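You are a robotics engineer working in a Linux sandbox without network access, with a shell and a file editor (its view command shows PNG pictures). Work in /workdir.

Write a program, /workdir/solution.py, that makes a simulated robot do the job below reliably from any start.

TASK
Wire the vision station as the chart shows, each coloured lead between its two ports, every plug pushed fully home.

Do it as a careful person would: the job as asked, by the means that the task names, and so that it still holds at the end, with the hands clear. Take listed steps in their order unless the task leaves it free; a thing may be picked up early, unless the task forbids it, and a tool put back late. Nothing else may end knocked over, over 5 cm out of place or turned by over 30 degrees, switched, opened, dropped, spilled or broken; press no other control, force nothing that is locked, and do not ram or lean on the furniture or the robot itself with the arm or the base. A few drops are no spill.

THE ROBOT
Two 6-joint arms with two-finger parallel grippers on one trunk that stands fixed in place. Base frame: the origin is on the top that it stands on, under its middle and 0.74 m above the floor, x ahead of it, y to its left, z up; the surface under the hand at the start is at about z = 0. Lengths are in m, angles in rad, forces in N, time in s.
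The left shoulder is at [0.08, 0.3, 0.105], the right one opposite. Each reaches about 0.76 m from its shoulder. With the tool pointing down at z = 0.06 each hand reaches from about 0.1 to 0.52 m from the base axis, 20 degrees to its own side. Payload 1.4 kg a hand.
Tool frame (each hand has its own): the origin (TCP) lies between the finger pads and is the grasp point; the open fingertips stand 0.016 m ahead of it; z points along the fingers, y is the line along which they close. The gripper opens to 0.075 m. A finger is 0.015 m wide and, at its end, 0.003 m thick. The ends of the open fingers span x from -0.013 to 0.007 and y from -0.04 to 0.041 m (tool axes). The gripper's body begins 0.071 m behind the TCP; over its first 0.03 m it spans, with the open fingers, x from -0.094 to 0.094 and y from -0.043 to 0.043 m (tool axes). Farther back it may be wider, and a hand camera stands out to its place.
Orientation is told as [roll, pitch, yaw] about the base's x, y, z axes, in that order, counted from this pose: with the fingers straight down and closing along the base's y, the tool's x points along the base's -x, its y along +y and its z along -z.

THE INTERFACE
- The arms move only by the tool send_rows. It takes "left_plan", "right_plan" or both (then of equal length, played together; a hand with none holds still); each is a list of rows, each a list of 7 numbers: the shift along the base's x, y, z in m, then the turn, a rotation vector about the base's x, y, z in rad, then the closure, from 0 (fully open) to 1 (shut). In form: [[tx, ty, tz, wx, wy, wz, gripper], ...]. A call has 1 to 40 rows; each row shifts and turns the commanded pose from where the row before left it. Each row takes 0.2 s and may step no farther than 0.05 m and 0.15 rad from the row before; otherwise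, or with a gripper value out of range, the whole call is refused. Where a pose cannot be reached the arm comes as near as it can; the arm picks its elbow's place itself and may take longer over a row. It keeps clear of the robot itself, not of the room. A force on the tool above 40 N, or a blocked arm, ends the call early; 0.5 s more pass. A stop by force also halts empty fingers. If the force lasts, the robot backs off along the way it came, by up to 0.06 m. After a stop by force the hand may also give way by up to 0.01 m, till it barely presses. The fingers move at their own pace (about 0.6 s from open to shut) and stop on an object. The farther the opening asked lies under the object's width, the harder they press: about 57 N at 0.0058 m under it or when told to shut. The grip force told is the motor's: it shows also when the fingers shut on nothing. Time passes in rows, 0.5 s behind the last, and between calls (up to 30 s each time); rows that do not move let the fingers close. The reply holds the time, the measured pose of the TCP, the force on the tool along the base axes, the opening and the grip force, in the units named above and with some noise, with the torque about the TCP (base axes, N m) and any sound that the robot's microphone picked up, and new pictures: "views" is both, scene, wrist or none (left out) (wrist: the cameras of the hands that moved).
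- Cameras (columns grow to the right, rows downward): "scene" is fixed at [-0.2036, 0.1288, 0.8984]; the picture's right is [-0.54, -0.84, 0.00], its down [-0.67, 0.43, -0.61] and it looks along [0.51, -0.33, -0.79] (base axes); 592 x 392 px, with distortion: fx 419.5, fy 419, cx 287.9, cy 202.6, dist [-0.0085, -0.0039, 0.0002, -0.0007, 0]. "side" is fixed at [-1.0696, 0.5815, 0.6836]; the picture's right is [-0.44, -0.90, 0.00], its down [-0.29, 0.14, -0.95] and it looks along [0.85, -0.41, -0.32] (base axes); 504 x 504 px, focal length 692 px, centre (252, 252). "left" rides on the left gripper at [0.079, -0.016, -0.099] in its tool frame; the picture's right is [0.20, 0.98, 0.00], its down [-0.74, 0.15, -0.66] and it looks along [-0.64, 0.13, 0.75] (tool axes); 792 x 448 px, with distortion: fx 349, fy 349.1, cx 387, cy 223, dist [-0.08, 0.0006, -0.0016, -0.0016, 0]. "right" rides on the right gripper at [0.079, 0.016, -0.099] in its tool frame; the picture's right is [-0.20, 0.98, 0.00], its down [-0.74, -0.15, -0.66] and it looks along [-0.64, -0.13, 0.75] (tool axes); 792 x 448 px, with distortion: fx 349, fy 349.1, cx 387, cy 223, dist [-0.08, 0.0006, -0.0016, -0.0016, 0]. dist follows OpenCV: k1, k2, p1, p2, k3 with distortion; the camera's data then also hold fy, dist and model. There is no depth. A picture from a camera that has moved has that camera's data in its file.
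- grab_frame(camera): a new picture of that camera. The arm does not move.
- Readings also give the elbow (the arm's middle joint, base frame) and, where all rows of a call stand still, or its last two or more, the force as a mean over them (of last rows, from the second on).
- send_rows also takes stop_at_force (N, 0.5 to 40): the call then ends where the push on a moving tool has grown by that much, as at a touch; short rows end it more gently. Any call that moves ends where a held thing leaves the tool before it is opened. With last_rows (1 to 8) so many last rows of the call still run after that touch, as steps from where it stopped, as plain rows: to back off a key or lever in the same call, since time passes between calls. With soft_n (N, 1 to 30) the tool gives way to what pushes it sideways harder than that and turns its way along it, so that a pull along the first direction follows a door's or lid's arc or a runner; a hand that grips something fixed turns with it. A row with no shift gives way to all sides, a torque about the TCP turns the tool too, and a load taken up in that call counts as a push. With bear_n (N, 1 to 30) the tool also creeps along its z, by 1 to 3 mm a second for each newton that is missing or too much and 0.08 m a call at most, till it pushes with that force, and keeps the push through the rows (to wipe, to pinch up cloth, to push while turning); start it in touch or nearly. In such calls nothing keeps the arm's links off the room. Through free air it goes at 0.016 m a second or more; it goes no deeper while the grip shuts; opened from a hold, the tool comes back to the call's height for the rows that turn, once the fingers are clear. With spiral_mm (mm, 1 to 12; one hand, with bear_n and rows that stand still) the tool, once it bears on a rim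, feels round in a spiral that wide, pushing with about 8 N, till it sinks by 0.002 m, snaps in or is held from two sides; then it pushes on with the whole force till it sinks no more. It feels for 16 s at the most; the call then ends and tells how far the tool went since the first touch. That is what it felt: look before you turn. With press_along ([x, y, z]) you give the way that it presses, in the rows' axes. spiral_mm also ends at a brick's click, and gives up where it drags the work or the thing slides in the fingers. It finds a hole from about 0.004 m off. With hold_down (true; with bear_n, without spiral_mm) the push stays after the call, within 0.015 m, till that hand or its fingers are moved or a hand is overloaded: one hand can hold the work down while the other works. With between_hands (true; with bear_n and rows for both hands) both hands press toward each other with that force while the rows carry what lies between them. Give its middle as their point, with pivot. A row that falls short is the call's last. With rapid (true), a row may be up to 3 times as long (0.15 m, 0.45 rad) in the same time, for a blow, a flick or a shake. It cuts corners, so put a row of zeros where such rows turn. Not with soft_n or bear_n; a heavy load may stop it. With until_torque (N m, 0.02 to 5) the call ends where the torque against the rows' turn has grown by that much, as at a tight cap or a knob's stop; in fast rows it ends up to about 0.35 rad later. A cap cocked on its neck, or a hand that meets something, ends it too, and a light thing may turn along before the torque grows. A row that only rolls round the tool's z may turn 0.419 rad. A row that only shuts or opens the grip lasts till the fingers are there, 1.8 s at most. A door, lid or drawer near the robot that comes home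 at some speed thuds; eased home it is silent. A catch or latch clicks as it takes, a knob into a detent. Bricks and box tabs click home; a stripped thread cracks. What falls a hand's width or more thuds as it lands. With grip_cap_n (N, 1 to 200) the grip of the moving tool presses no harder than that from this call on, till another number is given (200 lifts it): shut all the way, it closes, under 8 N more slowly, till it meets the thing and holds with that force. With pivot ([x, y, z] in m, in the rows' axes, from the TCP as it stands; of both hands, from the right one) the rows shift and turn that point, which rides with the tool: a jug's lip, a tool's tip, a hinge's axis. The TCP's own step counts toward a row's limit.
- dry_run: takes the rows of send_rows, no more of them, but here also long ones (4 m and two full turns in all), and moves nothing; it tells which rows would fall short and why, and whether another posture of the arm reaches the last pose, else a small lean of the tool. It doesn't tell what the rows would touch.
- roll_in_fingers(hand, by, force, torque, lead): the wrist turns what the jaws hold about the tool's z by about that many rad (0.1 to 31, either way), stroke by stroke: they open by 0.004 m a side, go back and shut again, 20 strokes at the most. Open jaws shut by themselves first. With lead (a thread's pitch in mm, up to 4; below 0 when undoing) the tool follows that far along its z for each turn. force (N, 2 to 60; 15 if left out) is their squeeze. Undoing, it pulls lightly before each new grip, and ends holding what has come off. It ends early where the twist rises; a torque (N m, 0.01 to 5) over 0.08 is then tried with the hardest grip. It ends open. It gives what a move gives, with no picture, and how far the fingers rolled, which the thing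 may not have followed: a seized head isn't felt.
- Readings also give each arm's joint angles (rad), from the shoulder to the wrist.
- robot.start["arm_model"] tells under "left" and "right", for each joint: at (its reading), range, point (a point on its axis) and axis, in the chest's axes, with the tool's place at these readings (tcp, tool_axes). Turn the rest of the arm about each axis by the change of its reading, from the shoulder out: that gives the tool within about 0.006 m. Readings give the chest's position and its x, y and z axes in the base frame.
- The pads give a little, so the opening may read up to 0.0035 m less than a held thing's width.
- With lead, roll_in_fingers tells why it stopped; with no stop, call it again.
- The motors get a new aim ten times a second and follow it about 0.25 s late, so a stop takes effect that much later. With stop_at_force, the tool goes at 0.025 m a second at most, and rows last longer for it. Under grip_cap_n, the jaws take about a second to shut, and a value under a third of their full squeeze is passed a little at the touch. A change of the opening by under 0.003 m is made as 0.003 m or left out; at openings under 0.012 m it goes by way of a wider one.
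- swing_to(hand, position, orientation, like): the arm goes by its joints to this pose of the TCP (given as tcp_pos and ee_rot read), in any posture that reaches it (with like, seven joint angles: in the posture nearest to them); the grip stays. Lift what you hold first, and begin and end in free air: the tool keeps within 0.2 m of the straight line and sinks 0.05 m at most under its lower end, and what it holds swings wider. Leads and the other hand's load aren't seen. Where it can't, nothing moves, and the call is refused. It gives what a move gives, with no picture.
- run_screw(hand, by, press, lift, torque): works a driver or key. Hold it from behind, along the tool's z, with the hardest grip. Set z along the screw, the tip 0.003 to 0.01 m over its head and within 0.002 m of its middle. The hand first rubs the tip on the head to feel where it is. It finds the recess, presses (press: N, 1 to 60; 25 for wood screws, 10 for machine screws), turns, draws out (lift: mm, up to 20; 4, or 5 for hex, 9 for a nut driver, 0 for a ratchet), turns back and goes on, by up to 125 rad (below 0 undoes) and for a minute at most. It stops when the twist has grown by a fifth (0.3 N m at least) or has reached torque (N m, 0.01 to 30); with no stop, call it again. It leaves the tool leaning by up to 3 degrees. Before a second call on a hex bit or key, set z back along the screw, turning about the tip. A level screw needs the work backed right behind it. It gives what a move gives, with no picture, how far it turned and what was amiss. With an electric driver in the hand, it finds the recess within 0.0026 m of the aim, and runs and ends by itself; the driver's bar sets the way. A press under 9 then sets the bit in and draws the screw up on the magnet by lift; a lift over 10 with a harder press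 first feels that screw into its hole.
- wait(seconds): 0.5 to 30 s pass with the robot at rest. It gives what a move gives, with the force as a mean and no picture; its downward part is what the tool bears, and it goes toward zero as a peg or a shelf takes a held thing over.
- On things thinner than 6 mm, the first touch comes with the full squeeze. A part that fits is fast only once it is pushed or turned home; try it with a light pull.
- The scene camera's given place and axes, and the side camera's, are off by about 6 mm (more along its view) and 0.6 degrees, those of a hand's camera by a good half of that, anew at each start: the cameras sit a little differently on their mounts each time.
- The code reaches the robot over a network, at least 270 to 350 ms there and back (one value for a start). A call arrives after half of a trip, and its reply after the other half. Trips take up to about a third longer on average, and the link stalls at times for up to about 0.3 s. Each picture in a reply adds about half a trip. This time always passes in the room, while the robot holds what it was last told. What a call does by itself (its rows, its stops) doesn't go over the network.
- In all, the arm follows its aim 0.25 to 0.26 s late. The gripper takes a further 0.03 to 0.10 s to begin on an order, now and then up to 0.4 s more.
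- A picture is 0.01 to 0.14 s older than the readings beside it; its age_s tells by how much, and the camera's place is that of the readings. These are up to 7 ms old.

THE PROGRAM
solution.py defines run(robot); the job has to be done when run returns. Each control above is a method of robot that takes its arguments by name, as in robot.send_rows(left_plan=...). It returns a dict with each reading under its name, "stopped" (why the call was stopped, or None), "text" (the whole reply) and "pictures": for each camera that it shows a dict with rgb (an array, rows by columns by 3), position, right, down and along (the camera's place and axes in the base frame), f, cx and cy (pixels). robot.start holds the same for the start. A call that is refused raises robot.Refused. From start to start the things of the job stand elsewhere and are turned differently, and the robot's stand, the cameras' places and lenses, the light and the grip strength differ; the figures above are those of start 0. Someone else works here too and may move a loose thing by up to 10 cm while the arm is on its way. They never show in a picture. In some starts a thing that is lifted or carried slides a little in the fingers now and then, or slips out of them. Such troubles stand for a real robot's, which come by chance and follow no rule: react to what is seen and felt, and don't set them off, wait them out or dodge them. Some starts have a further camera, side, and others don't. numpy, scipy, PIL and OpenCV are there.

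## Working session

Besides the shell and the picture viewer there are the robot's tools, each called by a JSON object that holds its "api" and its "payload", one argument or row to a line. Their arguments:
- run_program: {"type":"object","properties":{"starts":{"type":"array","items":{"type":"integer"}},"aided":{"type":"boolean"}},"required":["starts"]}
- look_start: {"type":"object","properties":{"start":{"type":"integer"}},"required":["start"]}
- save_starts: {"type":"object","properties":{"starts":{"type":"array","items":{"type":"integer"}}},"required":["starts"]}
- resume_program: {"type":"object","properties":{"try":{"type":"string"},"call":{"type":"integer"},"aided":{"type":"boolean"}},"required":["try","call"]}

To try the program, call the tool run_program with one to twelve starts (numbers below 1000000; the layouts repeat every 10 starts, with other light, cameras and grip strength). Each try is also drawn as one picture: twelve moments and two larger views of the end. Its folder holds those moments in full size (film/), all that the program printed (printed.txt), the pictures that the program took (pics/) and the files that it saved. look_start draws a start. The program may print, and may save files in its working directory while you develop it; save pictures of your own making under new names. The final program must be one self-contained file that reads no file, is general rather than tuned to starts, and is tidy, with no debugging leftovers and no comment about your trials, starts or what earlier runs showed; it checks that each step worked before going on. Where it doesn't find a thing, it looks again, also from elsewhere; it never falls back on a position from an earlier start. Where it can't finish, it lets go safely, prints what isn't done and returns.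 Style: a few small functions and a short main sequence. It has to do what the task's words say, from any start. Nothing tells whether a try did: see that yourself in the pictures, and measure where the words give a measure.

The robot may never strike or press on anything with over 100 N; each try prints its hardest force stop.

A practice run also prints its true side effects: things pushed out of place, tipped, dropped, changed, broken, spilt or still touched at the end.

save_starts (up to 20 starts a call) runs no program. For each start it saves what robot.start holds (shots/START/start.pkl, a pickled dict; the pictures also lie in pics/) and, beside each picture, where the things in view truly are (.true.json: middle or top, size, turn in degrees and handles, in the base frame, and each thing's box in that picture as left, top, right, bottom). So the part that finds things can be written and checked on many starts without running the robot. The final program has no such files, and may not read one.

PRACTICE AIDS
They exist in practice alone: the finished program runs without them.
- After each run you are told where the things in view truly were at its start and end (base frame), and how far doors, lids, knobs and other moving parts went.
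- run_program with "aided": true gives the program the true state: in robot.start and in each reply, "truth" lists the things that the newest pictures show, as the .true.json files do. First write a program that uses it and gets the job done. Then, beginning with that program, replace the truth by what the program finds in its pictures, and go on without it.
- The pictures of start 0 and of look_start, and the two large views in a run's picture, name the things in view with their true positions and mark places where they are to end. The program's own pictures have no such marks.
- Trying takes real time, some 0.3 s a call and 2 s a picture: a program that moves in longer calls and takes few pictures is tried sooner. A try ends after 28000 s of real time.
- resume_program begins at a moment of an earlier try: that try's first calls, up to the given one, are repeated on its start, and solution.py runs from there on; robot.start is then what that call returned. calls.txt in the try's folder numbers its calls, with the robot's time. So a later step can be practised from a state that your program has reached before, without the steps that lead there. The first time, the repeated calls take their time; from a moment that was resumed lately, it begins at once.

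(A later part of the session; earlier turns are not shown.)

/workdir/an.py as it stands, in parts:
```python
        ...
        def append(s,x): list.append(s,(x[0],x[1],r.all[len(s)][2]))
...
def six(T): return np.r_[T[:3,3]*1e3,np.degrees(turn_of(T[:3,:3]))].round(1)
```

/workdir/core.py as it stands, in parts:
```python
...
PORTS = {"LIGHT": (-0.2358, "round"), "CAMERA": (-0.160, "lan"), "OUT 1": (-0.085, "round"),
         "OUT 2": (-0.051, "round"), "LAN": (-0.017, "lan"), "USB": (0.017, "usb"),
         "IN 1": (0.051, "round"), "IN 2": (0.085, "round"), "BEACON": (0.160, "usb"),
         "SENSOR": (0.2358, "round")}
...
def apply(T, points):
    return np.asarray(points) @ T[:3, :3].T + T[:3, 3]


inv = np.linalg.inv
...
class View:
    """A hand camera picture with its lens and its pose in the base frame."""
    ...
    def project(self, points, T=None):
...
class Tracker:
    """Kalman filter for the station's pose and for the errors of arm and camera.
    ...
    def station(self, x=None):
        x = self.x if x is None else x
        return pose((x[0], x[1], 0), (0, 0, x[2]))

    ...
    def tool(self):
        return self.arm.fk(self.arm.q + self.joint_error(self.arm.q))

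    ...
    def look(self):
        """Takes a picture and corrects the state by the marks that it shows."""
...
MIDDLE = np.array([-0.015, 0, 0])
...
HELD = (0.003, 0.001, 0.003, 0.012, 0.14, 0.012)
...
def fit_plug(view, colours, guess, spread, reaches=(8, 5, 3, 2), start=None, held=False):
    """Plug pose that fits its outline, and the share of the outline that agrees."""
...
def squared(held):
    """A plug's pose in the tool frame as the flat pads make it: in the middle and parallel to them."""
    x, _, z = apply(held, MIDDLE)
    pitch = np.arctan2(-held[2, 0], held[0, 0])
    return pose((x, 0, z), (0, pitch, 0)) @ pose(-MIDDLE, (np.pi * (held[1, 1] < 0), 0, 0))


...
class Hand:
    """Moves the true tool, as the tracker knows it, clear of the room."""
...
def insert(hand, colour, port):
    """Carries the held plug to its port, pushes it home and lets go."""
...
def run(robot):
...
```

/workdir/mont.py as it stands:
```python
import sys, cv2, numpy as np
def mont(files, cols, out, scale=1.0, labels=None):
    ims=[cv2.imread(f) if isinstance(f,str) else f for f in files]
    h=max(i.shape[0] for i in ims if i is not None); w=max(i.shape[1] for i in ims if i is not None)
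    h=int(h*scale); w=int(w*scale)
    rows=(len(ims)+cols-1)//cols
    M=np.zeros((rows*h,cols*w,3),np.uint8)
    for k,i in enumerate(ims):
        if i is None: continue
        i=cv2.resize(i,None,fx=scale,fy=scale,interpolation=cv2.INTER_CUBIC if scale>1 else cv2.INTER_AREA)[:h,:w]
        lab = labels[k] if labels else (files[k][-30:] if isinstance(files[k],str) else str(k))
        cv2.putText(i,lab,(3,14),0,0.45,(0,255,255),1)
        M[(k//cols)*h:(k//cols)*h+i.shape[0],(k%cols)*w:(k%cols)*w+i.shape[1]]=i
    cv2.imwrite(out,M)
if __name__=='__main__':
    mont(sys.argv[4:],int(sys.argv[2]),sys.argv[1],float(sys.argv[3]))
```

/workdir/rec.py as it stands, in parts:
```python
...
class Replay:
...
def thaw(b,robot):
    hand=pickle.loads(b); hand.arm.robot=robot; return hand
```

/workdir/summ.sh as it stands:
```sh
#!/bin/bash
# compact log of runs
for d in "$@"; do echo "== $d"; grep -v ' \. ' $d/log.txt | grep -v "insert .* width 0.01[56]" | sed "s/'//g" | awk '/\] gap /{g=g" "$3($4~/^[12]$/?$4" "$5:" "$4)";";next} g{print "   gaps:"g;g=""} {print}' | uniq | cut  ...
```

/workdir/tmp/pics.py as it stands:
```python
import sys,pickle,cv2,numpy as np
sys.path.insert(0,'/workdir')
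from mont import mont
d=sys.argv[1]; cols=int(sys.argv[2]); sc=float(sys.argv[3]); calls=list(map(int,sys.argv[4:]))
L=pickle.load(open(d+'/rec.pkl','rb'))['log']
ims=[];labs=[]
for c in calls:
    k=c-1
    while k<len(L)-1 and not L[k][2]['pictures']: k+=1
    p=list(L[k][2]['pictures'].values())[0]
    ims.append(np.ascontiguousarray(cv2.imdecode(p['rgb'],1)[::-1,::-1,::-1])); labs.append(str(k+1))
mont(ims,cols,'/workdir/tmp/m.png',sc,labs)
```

View /workdir/tmp/m.png

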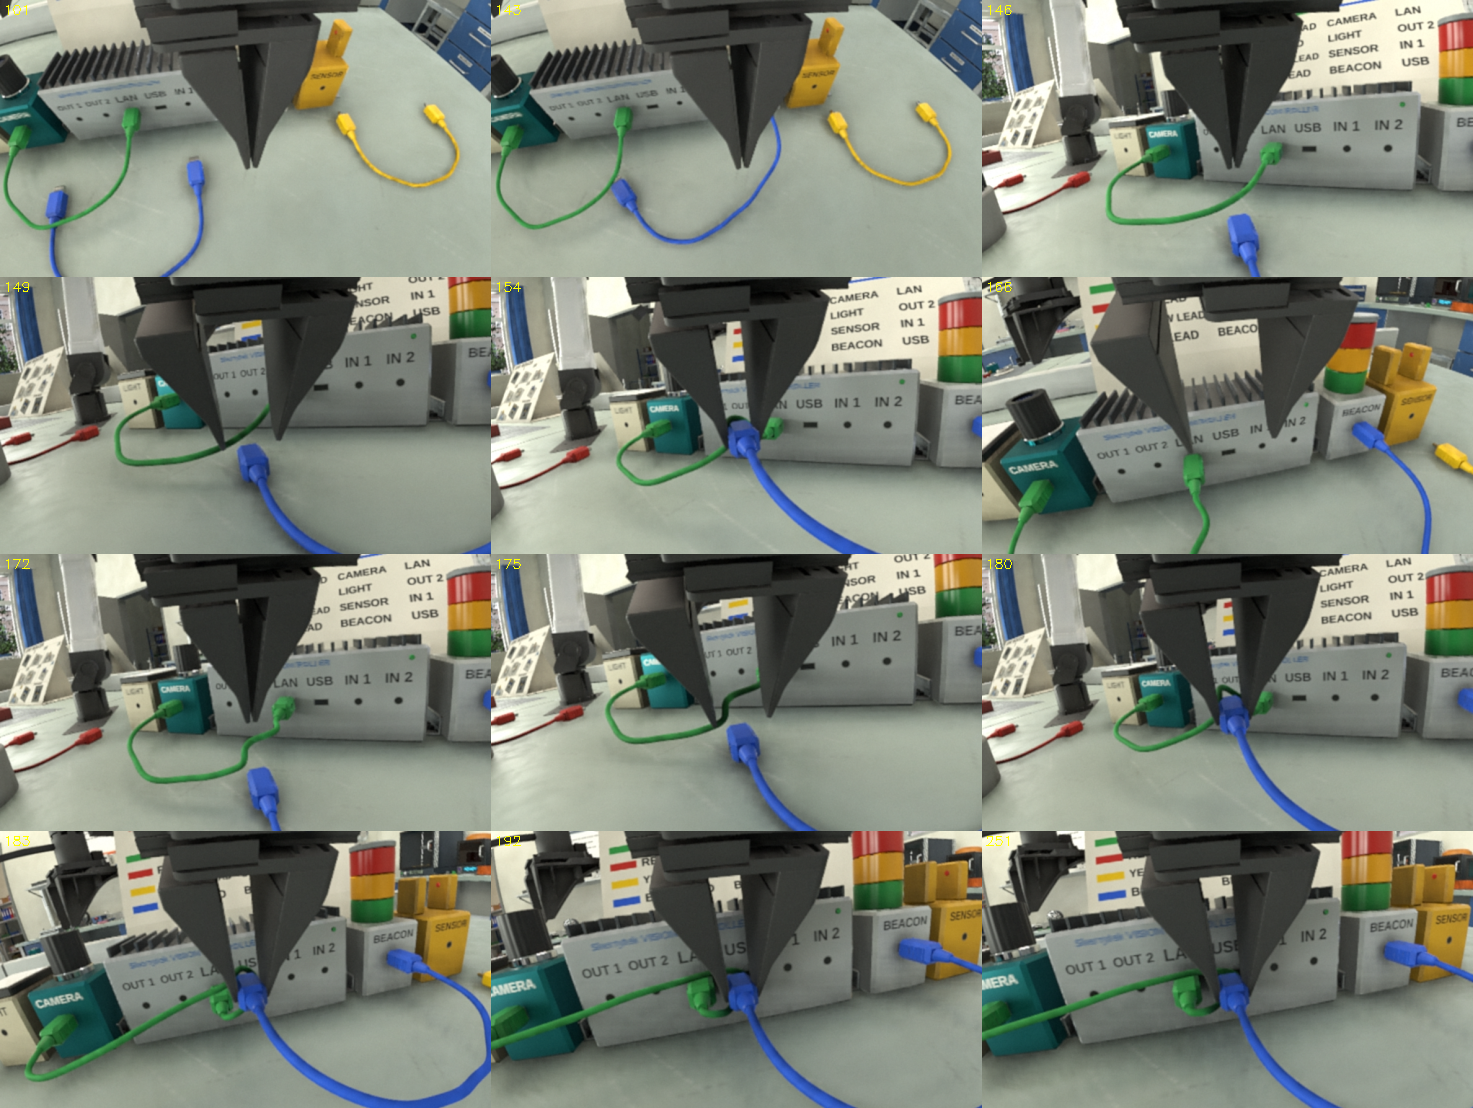

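```bash
cd /workdir && python - <<'E'
import pickle,glob,numpy as np,core
np.set_printoptions(precision=0,suppress=True,linewidth=200)
for d in sorted(glob.glob('runs/019_*')+glob.glob('runs/020_*')):
    S=pickle.load(open(d+'/snaps.pkl','rb'))
    B=np.array([pickle.loads(b).arm.bias for b in S.values()])*1e3
    print(d[5:],B.min(0),B.max(0),'last',B[-1])
E
./summ.sh runs/020_start5 | sed -n '/search green/,$p' | cut -c1-110 | grep -v "snap$" | head -50; ./summ.sh runs/020_start7 | grep -A8 "search yellow" | head -20
```

```text
019_start1 [ -3.  -8.  -8. -11.  -9.  -3.] [ 9.  1.  4. 12.  7. 10.] last [ 3. -1. -1. -5.  4.  5.]
019_start2 [ -8.  -2. -24.  -4.  -6.  -9.] [ 5. 18. -2.  9.  8.  2.] last [ -1.  18. -23.   6.   4.  -1.]
019_start4 [-15. -15. -10.  -3. -11. -28.] [15.  4. 19. 35. 12.  7.] last [  2. -15.  19.  14.   8.  -9.]
019_start8 [ -4. -13.  -9.  -5.  -6.  -5.] [10.  3.  7.  5.  6.  6.] last [ 3. -4.  0.  1.  1.  2.]
020_start0 [-4. -5. -9. -3. -3. -5.] [3. 3. 0. 6. 6. 5.] last [ 1. -1. -1. -2.  5.  2.]
020_start3 [ -4.  -3.  -9. -14.  -7.  -2.] [3. 7. 4. 3. 3. 7.] last [ 0.  5. -9.  1. -1. -0.]
020_start5 [ -7.  -8.  -7.  -5. -12.  -9.] [ 7.  3.  5. 10.  4.  8.] last [-6. -3. -2.  7. -3. -8.]
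020_start6 [-17.  -2. -27. -72. -13.  -7.] [ 6.  7. -3. 10. 74.  9.] last [-17.   6. -27. -72.  74.  -7.]
020_start7 [ -7. -10. -22.  -8.  -8.  -9.] [ 1. 11.  7. 19.  1.  5.] last [-4. -3.  3. -3. -5. -6.]
[20] search green [CAMERA, LAN] (-214 -52 6 y2) (-55 -39 6 y1) 1036 others 6
[22]  pick (-55 -39 6 y1) tilt 0.65 back 22 turn -0.0
[55]   PUSH LAN True aimed (-9.0 0.6 0.6) end (1.4 -0.3 -0.1) steps 8 light 2 Fmax 25 
[60] search green [CAMERA] (-215 -51 6 y26) 216 others 2
[63] search blue [USB, BEACON] (48 -76 6 y5) (210 -61 6 y5) 496 others 3
[65]  pick (48 -76 6 y5) tilt 0.65 back 22 turn -0.0
[104] search blue [BEACON] (210 -58 6 y-26) 159 others 0
[106]  pick (210 -58 6 y-26) tilt 0.75 back 22 turn -0.0
[141]   PUSH BEACON True aimed (-7.3 -0.8 -0.1) end (-0.4 -0.4 0.1) steps 8 light 2 Fmax 23 
[146] search red [LIGHT, OUT 2] (-125 -25 6 y-6) (-287 -10 6 y-7) 323 others 1
[148]  pick (-125 -25 6 y-6) tilt 0.65 back 22 turn -0.0
[188] search red [LIGHT] (-246 -19 6 y21) 531 others 1
[190]  pick (-246 -19 6 y21) tilt 0.5 back 26 turn -0.0
[230] search yellow [IN 1, SENSOR] (304 44 6 y23) (452 107 6 y27) 209 others 0
[232]  pick (304 44 6 y23) tilt 0.65 back 22 turn -0.0
[276] search yellow [SENSOR] (235 -66 6 y-24) 69 others 0
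[278]  pick (235 -66 6 y-24) tilt 0.65 back 22 turn -0.0
[290] !! advance yellow: the plug has slid in the fingers
[291]   lay down (226 -87 17 y-25)
   gaps: SENSOR inf;
[302] search yellow [SENSOR] (235 -63 6 y-25) 78 others 0
[304]  pick (235 -63 6 y-25) tilt 0.65 back 22 turn -0.0
[347] search green [CAMERA] (-214 -24 8 y21) 450 others 0
[347]  > bring_plug
[347]  > tow
[350]   onto cable (-3.8 -1.8)
[353]   onto cable (-15.5 -8.1)
[353]   cable grip (-181 -116 13 y58)
[356] !! advance green: the fingers did not close on it
   gaps: CAMERA None;
[370] search green [CAMERA] (-213 -52 7 y24) 223 others 0
[372]  pick (-213 -52 7 y24) tilt 0.65 back 22 turn -0.0
   gaps: LIGHT -0.7; CAMERA -0.0; OUT2 0.0; LAN -0.6; USB -0.4; IN1 -0.6; BEACON -0.3; SENSOR -0.1;
[433] !! All four leads are plugged in.
[266] search yellow [IN 1, SENSOR] (311 -2 6 y-33) 1472 others 1
[268]  pick (311 -2 6 y-33) tilt 0.65 back 22 turn -0.0
[269] !! advance yellow: the plug is no longer where it was
   gaps: IN1 inf;
[274]   no route (236 -55 110 y0)
   gaps: SENSOR inf;
[277]   no route (100 -140 130 y0)
[295] search yellow [IN 1, SENSOR] (296 -15 9 y12) 1477 others 1
[297]  pick (296 -15 9 y12) tilt 0.8 back 22 turn -0.0
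[334]   PUSH IN 1 True aimed (-8.5 0.3 -0.1) end (-0.8 0.1 0.3) steps 8 light 3 Fmax 17 snap
[339] search yellow [SENSOR] (253 -62 11 y-31) 139 others 0
[341]  pick (253 -62 11 y-31) tilt 0.65 back 22 turn -0.0
[385]   PUSH SENSOR True aimed (-8.5 -0.0 0.4) end (0.6 0.6 -1.0) steps 9 light 4 Fmax 20 snap
[390] search green [LAN] (78 -80 6 y-52) 503 others 0
[392]  pick (78 -80 6 y-52) tilt 0.65 back 22 turn -0.0
[428]   PUSH LAN True aimed (-12.3 0.6 -2.6) end (0.3 0.3 0.7) steps 8 light 4 Fmax 17 snap
   gaps: LIGHT 0.5; CAMERA 0.8; OUT2 -0.3; LAN -0.9; USB 0.7; IN1 -0.4; BEACON 0.7; SENSOR 1.0;
[456] !! All four leads are plugged in.
```

```bash
cd /workdir && ./summ.sh runs/020_start7 | head -24 | cut -c1-110; awk -F'[][]' '$2>=286 && $2<=291' runs/020_start5/log.txt | cut -c1-150; python tmp/pics.py runs/020_start5 3 0.6 287 290 347 350 353 370; cp tmp/m.png tmp/a.png; python tmp/pics.py runs/020_start7 3 0.6 63 249 252 255 258 266 269 295 298; python -c "
import cv2,numpy as np
a=cv2.imread('/workdir/tmp/a.png');b=cv2.imread('/workdir/tmp/m.png');cv2.imwrite('/workdir/tmp/m.png',np.vstack([a,b]))"
```

```text
== runs/020_start7
[17] search green [CAMERA, LAN] (-165 -95 6 y-3) (-1 -106 7 y-8) 249 others 5
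[19]  pick (-165 -95 6 y-3) tilt 0.65 back 22 turn -0.0
[58]   PUSH CAMERA True aimed (-11.5 0.2 -1.5) end (0.0 0.3 0.3) steps 11 light 5 Fmax 27 
[63] search green [LAN] (6 -104 6 y-22) 484 others 5
[63]   no route (100 -140 130 y0)
[72] search blue [USB, BEACON] (-19 -31 6 y-12) (139 -60 7 y-12) 417 others 4
[74]  pick (-19 -31 6 y-12) tilt 0.65 back 22 turn -0.0
[107]   PUSH USB True aimed (-9.0 0.7 0.5) end (-1.1 0.5 0.1) steps 7 light 2 Fmax 18 snap
[115]   no route (100 -140 130 y-0)
[124] search blue [BEACON] (139 -61 7 y-1) 402 others 4
[126]  pick (139 -61 7 y-1) tilt 0.75 back 22 turn -0.0
[160]   PUSH BEACON True aimed (-7.9 1.3 -1.5) end (-1.0 0.1 0.2) steps 7 light 2 Fmax 18 snap
[165] search red [LIGHT, OUT 2] (-232 -13 9 y-18) (-387 44 6 y-17) 380 others 0
[167]  pick (-232 -13 9 y-18) tilt 0.65 back 22 turn -0.0
[204]   PUSH OUT 2 True aimed (-7.9 -0.1 -1.1) end (0.9 -0.0 -0.1) steps 9 light 4 Fmax 22 snap
[209] search red [LIGHT] (-214 -46 6 y10) 252 others 0
[211]  pick (-214 -46 6 y10) tilt 0.65 back 22 turn -0.0
[246]   PUSH LIGHT True aimed (-8.1 0.2 -0.4) end (-2.5 0.1 0.2) steps 8 light 2 Fmax 20 snap
[248]   no route (100 -140 130 y0)
[266] search yellow [IN 1, SENSOR] (311 -2 6 y-33) 1472 others 1
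[268]  pick (311 -2 6 y-33) tilt 0.65 back 22 turn -0.0
[269] !! advance yellow: the plug is no longer where it was
   gaps: IN1 inf;
[286]  insert SENSOR width 0.0162
[287]   . held True (-0.1 0.7 -0.4 -0.2 -0.9 1.1) seen 7
[290]   . held True (-7.9 0.1 14.3 -1.3 -35.0 -2.4) seen 8
[290] !! advance yellow: the plug has slid in the fingers
[291]   lay down (226 -87 17 y-25)
```

View /workdir/tmp/m.png

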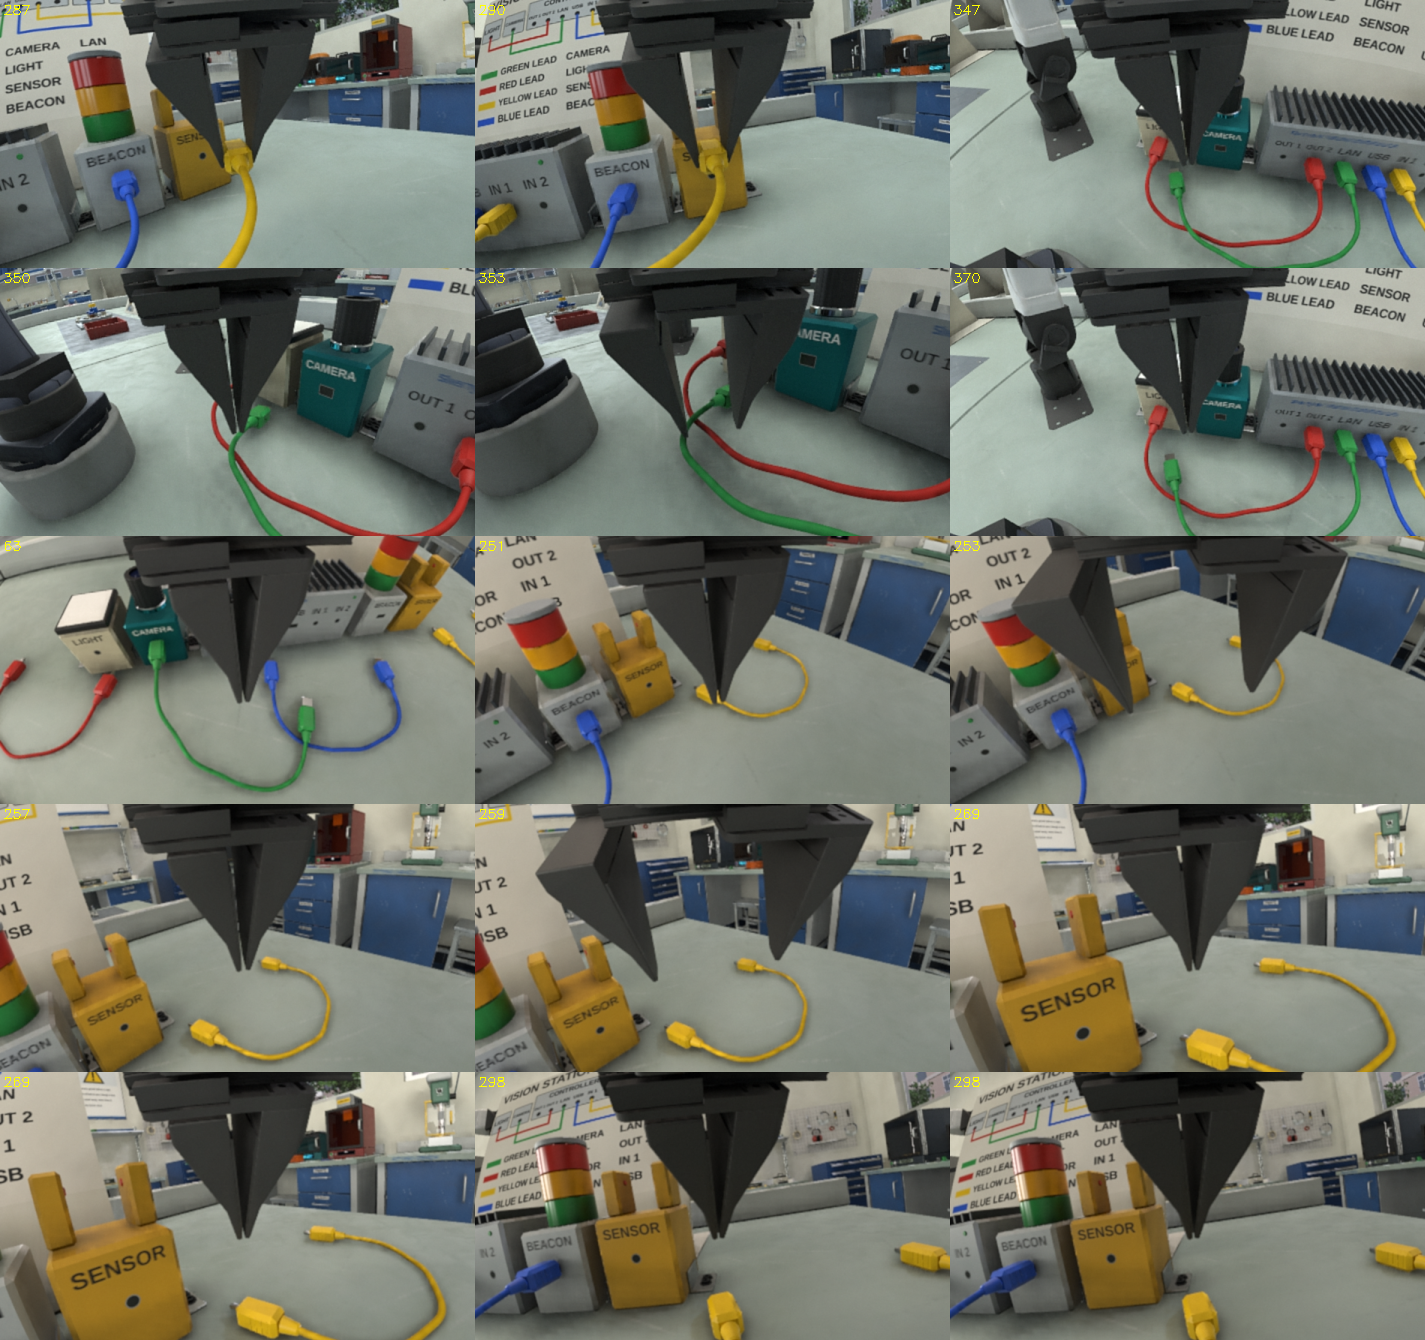

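```bash
cd /workdir && cat an.py | head -40; cat > tmp/rs.py <<'E'
import sys; sys.path.insert(0,'/workdir')
import pickle,rec,core,numpy as np
from an import six
def resume(d,call):
    R=rec.Replay(d); R.log=[None]*call
    return rec.thaw(pickle.load(open(d+'/snaps.pkl','rb'))[call],R)
def f1(v): return '('+' '.join('%.1f'%x for x in v)+')'
E
cat > tmp/b1.py <<'E'
from rs import *
from core import *
h=resume('/workdir/runs/020_start5',286)
ff=core.fit_plug
def g(view,colours,guess,*a,**k):
    T,q=ff(view,colours,guess,*a,**k); print(len(h.arm.robot.log),round(q,2),f1(six(inv(guess)@T))); g.last=view,colours,T,guess; return T,q
core.fit_plug=g
try: insert(h,'yellow','SENSOR')
except Trouble as e: print(e)
view,colours,T,guess=g.last
im=np.hstack([view.rgb[...,::-1],np.dstack([colours*255]*3)]).astype(np.uint8)
x,y=view.project(apply(guess,MIDDLE)).astype(int)
a=im[y-60:y+60,x-60:x+60]; b=im[y-60:y+60,792+x-60:792+x+60]
cv2.imwrite('m.png',cv2.resize(np.hstack([a,b])[::-1,::-1],None,fx=5,fy=5,interpolation=cv2.INTER_NEAREST))
E
cd tmp && python b1.py
```

```text
"""dev: replay a run and collect the views"""
import sys, importlib, io, contextlib, numpy as np, cv2
import rec, core
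from core import *
from mont import mont
def replay(d,mod,quiet=True):
    m=importlib.import_module(mod); views=[]
    old=core.Tracker.look
    def look(s,*a,**k):
        v=old(s,*a,**k); v.tool=s.tool(); v.station=s.station(); v.n=len(s.arm.robot.log); v.x=s.x.copy(); v.width=s.arm.width; v.truth=s.arm.robot.all[v.n-1][2].get('truth'); views.append(v); return v
    core.Tracker.look=look
    r=rec.Replay(d)
    class L(list):
        def append(s,x): list.append(s,(x[0],x[1],r.all[len(s)][2]))
    r.log=L()
    with contextlib.redirect_stdout(io.StringIO() if quiet else sys.stdout):
        try: m.run(r)
        except rec.End: pass
    core.Tracker.look=old
    return views
def zoom(v,T,k=8,half=45,extra=None):
    c=v.project(apply(T,MIDDLE)).astype(int)-half
    im=cv2.warpAffine(v.rgb[...,::-1].clip(0,255).astype(np.uint8),np.array([[k,0,-c[0]*k+(k-1)/2],[0,k,-c[1]*k+(k-1)/2]],float),(2*half*k,2*half*k),flags=cv2.INTER_CUBIC)
    pts,n=plug_outline(v,T)
    for p in v.project(apply(T,pts)): cv2.circle(im,tuple(((p-c)*k+(k-1)/2).astype(int)),1,(0,255,255),-1)
    if extra is not None:
        for p in extra: cv2.circle(im,tuple(((p-c)*k+(k-1)/2).astype(int)),2,(0,0,255),-1)
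    return im
def six(T): return np.r_[T[:3,3]*1e3,np.degrees(turn_of(T[:3,:3]))].round(1)
287 0.86 (-0.1 0.7 -0.4 -0.2 -0.9 1.1)
290 0.48 (2.0 0.3 0.3 -0.2 -3.1 0.8)
290 0.44 (-0.7 0.6 10.3 -0.3 -5.9 0.1)
290 0.46 (-5.1 0.3 -9.2 1.7 25.8 -1.5)
290 0.76 (-7.6 0.1 14.9 -1.3 -34.1 -2.4)
290 0.41 (-5.3 -0.0 -9.2 1.3 26.4 -2.1)
290 0.5 (0.6 0.6 1.3 -0.5 -3.6 0.9)
290 0.51 (1.1 0.6 0.8 -0.4 -2.9 0.9)
290 0.7 (-7.6 0.2 15.1 -1.3 -35.3 -2.1)
290 0.18 (-4.4 1.1 1.6 -0.8 8.2 0.0)
the plug has slid in the fingers
```

View /workdir/tmp/m.png

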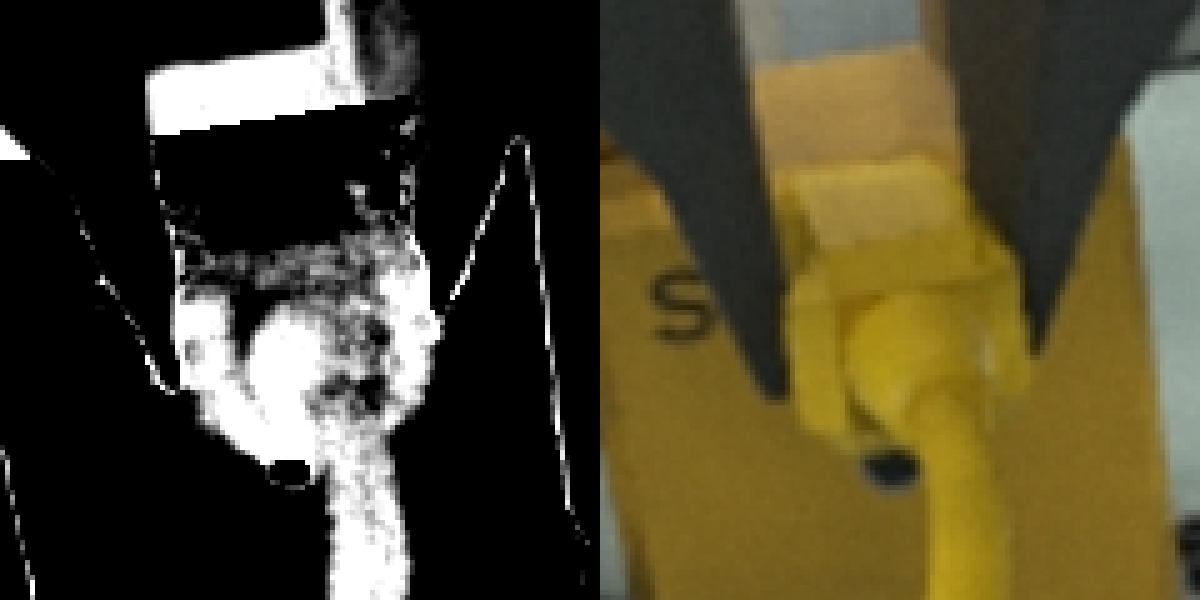

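```bash
cd /workdir/tmp && cat > b2.py <<'E'
import sys,glob,pickle,importlib.util,io,contextlib
sys.path.insert(0,'/workdir')
import rec,numpy as np
from multiprocessing import Pool
def one(d):
    spec=importlib.util.spec_from_file_location('core',d+'/core_used.py'); core=importlib.util.module_from_spec(spec); sys.modules['core']=core; spec.loader.exec_module(core)
    out=[]; cur={}
    R=rec.Replay(d)
    sh=core.see_held; look=core.Tracker.look; ins=core.insert
    def lk(s):
        v=look(s); cur['v']=v; return v
    def insert(h,c,port): cur['port']=port; return ins(h,c,port)
    def see(h,c):
        held=h.held; r=sh(h,c); v=cur['v']
        out.append(dict(run=d.split('/')[-1],call=len(R.log),colour=c,port=cur['port'],before=held,after=h.held,ok=r,tool=h.eye.tool(),station=h.eye.station(),T=v.T,seen=h.eye.seen)); return r
    core.Tracker.look=lk; core.see_held=see; core.insert=insert
    with contextlib.redirect_stdout(io.StringIO()):
        try: core.run(R)
        except rec.End: pass
    return out
if __name__=='__main__':
    ds=sorted(glob.glob('/workdir/runs/018_*')+glob.glob('/workdir/runs/019_*')+glob.glob('/workdir/runs/020_*'))
    with Pool(2,maxtasksperchild=1) as p: res=sum(p.map(one,ds,1),[])
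    pickle.dump(res,open('held.pkl','wb')); print(len(res))
E
time python b2.py
cat > b3.py <<'E'
from rs import *
from core import *
import collections
res=pickle.load(open('held.pkl','rb'))
c=collections.Counter()
for r in res:
    c[r['run'],r['port'],r['ok']]+=1
    d=six(inv(squared(r['before']))@r['after'])
    if r['ok'] and (np.abs(d[:3]).max()>3 or abs(d[4])>7): print(r['run'],r['call'],r['port'],f1(d))
print([(k[0],k[1],v,c[k[0],k[1],True]) for k,v in c.items() if not k[2]])
E
python b3.py
```

```text
1935
018_start1 28 LAN (-3.6 0.6 0.5 0.1 1.1 -0.2)
018_start4 157 OUT 2 (-2.3 0.4 -5.9 0.6 1.2 -0.1)
018_start4 1135 BEACON (-6.5 0.7 -7.1 0.6 1.7 -0.1)
018_start4 1164 BEACON (-3.0 0.7 -5.3 0.9 -0.6 0.5)
018_start5 406 IN 1 (-0.3 0.4 -7.9 0.2 0.6 -0.0)
018_start5 499 CAMERA (3.6 0.2 0.2 -0.9 0.6 -0.1)
018_start9 370 CAMERA (5.8 0.4 -4.6 -0.5 12.7 -0.8)
019_start1 28 LAN (-3.7 0.5 0.3 0.7 -0.1 -0.1)
019_start1 71 CAMERA (-3.6 0.9 1.1 0.2 1.5 0.1)
019_start1 304 OUT 2 (2.1 0.4 -8.1 0.4 0.3 0.2)
019_start1 455 IN 1 (4.7 0.8 0.5 -0.3 -1.2 0.6)
019_start4 192 OUT 2 (-3.2 0.4 -4.2 -0.3 -9.5 0.2)
019_start4 442 SENSOR (-8.0 1.6 12.0 -0.7 -20.9 -0.8)
019_start4 444 SENSOR (2.6 0.8 -13.9 0.4 21.1 0.2)
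019_start8 34 LAN (1.1 0.6 -8.5 1.1 17.2 2.2)
019_start8 38 LAN (-7.4 1.3 7.3 -0.5 -14.8 0.5)
019_start8 72 CAMERA (-3.3 0.2 0.7 0.2 0.4 -0.7)
019_start8 156 BEACON (-2.6 0.6 -4.8 0.9 10.5 -0.4)
019_start8 159 BEACON (0.5 0.7 4.9 -0.4 -11.1 0.4)
019_start8 194 BEACON (-1.0 0.8 -4.2 0.6 9.9 -0.4)
019_start8 196 BEACON (0.5 0.8 4.0 0.5 -9.4 0.4)
019_start8 375 OUT 2 (-4.2 1.2 0.7 0.5 1.7 -0.1)
020_start5 243 IN 1 (1.9 0.3 -9.6 0.7 -0.1 -0.5)
020_start5 290 SENSOR (-7.6 0.1 14.9 -1.3 -34.1 -2.4)
020_start5 381 CAMERA (0.2 0.3 -7.8 0.3 6.1 0.5)
020_start6 28 LAN (-3.4 0.9 3.6 -0.3 -6.4 0.8)
020_start6 40 LAN (0.1 1.2 3.7 -0.5 -9.3 1.3)
020_start6 42 LAN (-0.3 0.9 -4.1 0.1 9.7 0.6)
020_start6 54 LAN (1.6 0.5 3.4 0.0 -9.2 0.5)
020_start6 56 LAN (-1.9 0.7 -3.0 0.6 8.4 0.0)
020_start6 75 CAMERA (-3.3 0.9 1.2 -0.3 -0.8 0.5)
020_start6 154 USB (-3.4 0.9 -1.1 1.0 -0.7 0.9)
020_start7 28 CAMERA (-6.2 1.5 1.7 -0.0 1.1 0.5)
020_start7 223 LIGHT (-3.2 1.6 0.5 -0.3 2.3 -0.0)
020_start7 377 SENSOR (1.9 0.6 2.6 0.3 -7.8 -0.7)
020_start7 402 LAN (-5.0 -0.0 -9.1 0.0 18.8 -1.1)
020_start7 405 LAN (-2.6 1.3 5.1 -0.5 -11.0 0.9)
020_start7 416 LAN (2.0 0.7 3.5 0.0 -9.6 0.3)
020_start7 418 LAN (-2.5 0.8 -2.7 -0.1 8.5 -0.3)
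[('018_start4', 'SENSOR', 3, 10), ('018_start5', 'SENSOR', 4, 11), ('018_start9', 'SENSOR', 1, 12), ('018_start9', 'CAMERA', 1, 17), ('019_start1', 'IN 1', 1, 12), ('019_start1', 'SENSOR', 13, 1), ('019_start2', 'SENSOR', 1, 11), ('019_start4', 'SENSOR', 5, 7), ('019_start8', 'LAN', 2, 10), ('019_start8', 'SENSOR', 1, 14), ('020_start0', 'SENSOR', 1, 16), ('020_start3', 'SENSOR', 14, 4), ('020_start5', 'SENSOR', 11, 4), ('020_start6', 'CAMERA', 1, 11), ('020_start7', 'SENSOR', 9, 6)]
real	4m45.801s
user	8m30.314s
sys	0m2.404s
```

```bash
cd /workdir/tmp && cat > b4.py <<'E'
from rs import *
from core import *
from multiprocessing import Pool
res=pickle.load(open('held.pkl','rb'))
class E:
    def __init__(s,S): s.S=S
    def station(s): return s.S
def one(run):
    L=pickle.load(open(f'/workdir/runs/{run}/rec.pkl','rb'))['log']; out=[]
    for r in res:
        if r['run']!=run or r['seen']<3 or (run=='018_start4' and r['call']>500): continue
        v=View(rec.fat(L[r['call']-1][2])['pictures']['right'],r['T'])
        h=Hand.__new__(Hand); h.eye=E(r['station']); col=h.colours(v,r['colour'])
        g=r['tool']@squared(r['before']); T,q=fit_plug(v,col,g,HELD,held=True); T2,q2=T,q
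        if q<0.75:
            starts=[(dx,0,dz,0,t,0) for dx in (-.004,.004) for dz in (-.004,.004) for t in (-.25,.25)]
            T2,q2=max([fit_plug(v,col,g,HELD,start=s,held=True) for s in starts],key=lambda f:f[1])
        out.append((run,r['call'],r['port'],q,six(inv(g)@T),q2,six(inv(g)@T2)))
    return out
with Pool(2) as p: o=sum(p.map(one,sorted({r['run'] for r in res}),1),[])
pickle.dump(o,open('q.pkl','wb'))
for port in PORTS:
    q=np.array([x[3] for x in o if x[2]==port])
    if len(q): print(port,len(q),np.percentile(q,[2,10,50]).round(2))
for x in o:
    if x[3]<0.75 and max(x[3],x[5])>0.62 and (np.abs(x[6][:3]-x[4][:3]).max()>2) and x[5]>x[3]: print(x[0],x[1],x[2],'%.2f'%x[3],f1(x[4][[0,2,4]]),'%.2f'%x[5],f1(x[6][[0,2,4]]))
E
time python b4.py
```

```text
LIGHT 142 [0.92 0.93 0.97]
CAMERA 175 [0.65 0.81 0.95]
OUT 2 185 [0.85 0.93 0.98]
LAN 157 [0.62 0.66 0.96]
USB 215 [0.92 0.97 1.  ]
IN 1 130 [0.56 0.85 0.98]
BEACON 160 [0.7  0.73 0.93]
SENSOR 146 [0.46 0.52 0.62]
018_start4 157 OUT 2 0.42 (-9.8 -3.9 11.5) 1.00 (-2.3 -5.9 1.2)
018_start5 406 IN 1 0.19 (-9.0 14.1 -41.4) 1.00 (-0.3 -7.9 0.6)
018_start5 469 SENSOR 0.59 (0.0 0.5 -1.3) 0.66 (-0.8 -2.4 6.2)
018_start9 352 SENSOR 0.65 (-0.4 0.4 -0.6) 0.67 (-0.2 2.8 -6.7)
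019_start1 304 OUT 2 0.19 (-7.9 -15.2 34.2) 1.00 (2.1 -8.1 0.3)
019_start4 192 OUT 2 0.16 (-13.4 -16.1 39.2) 0.97 (-3.2 -4.2 -9.5)
019_start4 442 SENSOR 0.54 (5.0 -1.4 -3.4) 0.63 (-8.0 12.0 -20.9)
019_start8 34 LAN 0.58 (-1.9 0.6 0.5) 0.68 (1.1 -8.5 17.2)
020_start5 243 IN 1 0.42 (0.2 -20.2 38.2) 1.00 (1.9 -9.6 -0.1)
020_start5 290 SENSOR 0.48 (2.0 0.3 -3.1) 0.76 (-7.6 14.9 -34.1)
020_start5 381 CAMERA 0.42 (-8.5 -12.6 29.9) 0.90 (0.2 -7.8 6.1)
020_start6 54 LAN 0.62 (0.4 0.1 -0.4) 0.67 (1.6 3.4 -9.2)
020_start7 377 SENSOR 0.56 (2.9 -3.2 4.8) 0.64 (1.9 2.6 -7.8)
020_start7 402 LAN 0.66 (-2.2 -0.3 -3.6) 0.79 (-5.0 -9.1 18.8)
020_start7 416 LAN 0.66 (0.3 -0.1 0.1) 0.66 (2.0 3.5 -9.6)
020_start7 426 LAN 0.62 (-0.6 -1.6 3.9) 0.64 (1.7 2.2 -6.9)
real	0m44.595s
user	1m18.908s
sys	0m1.564s
```

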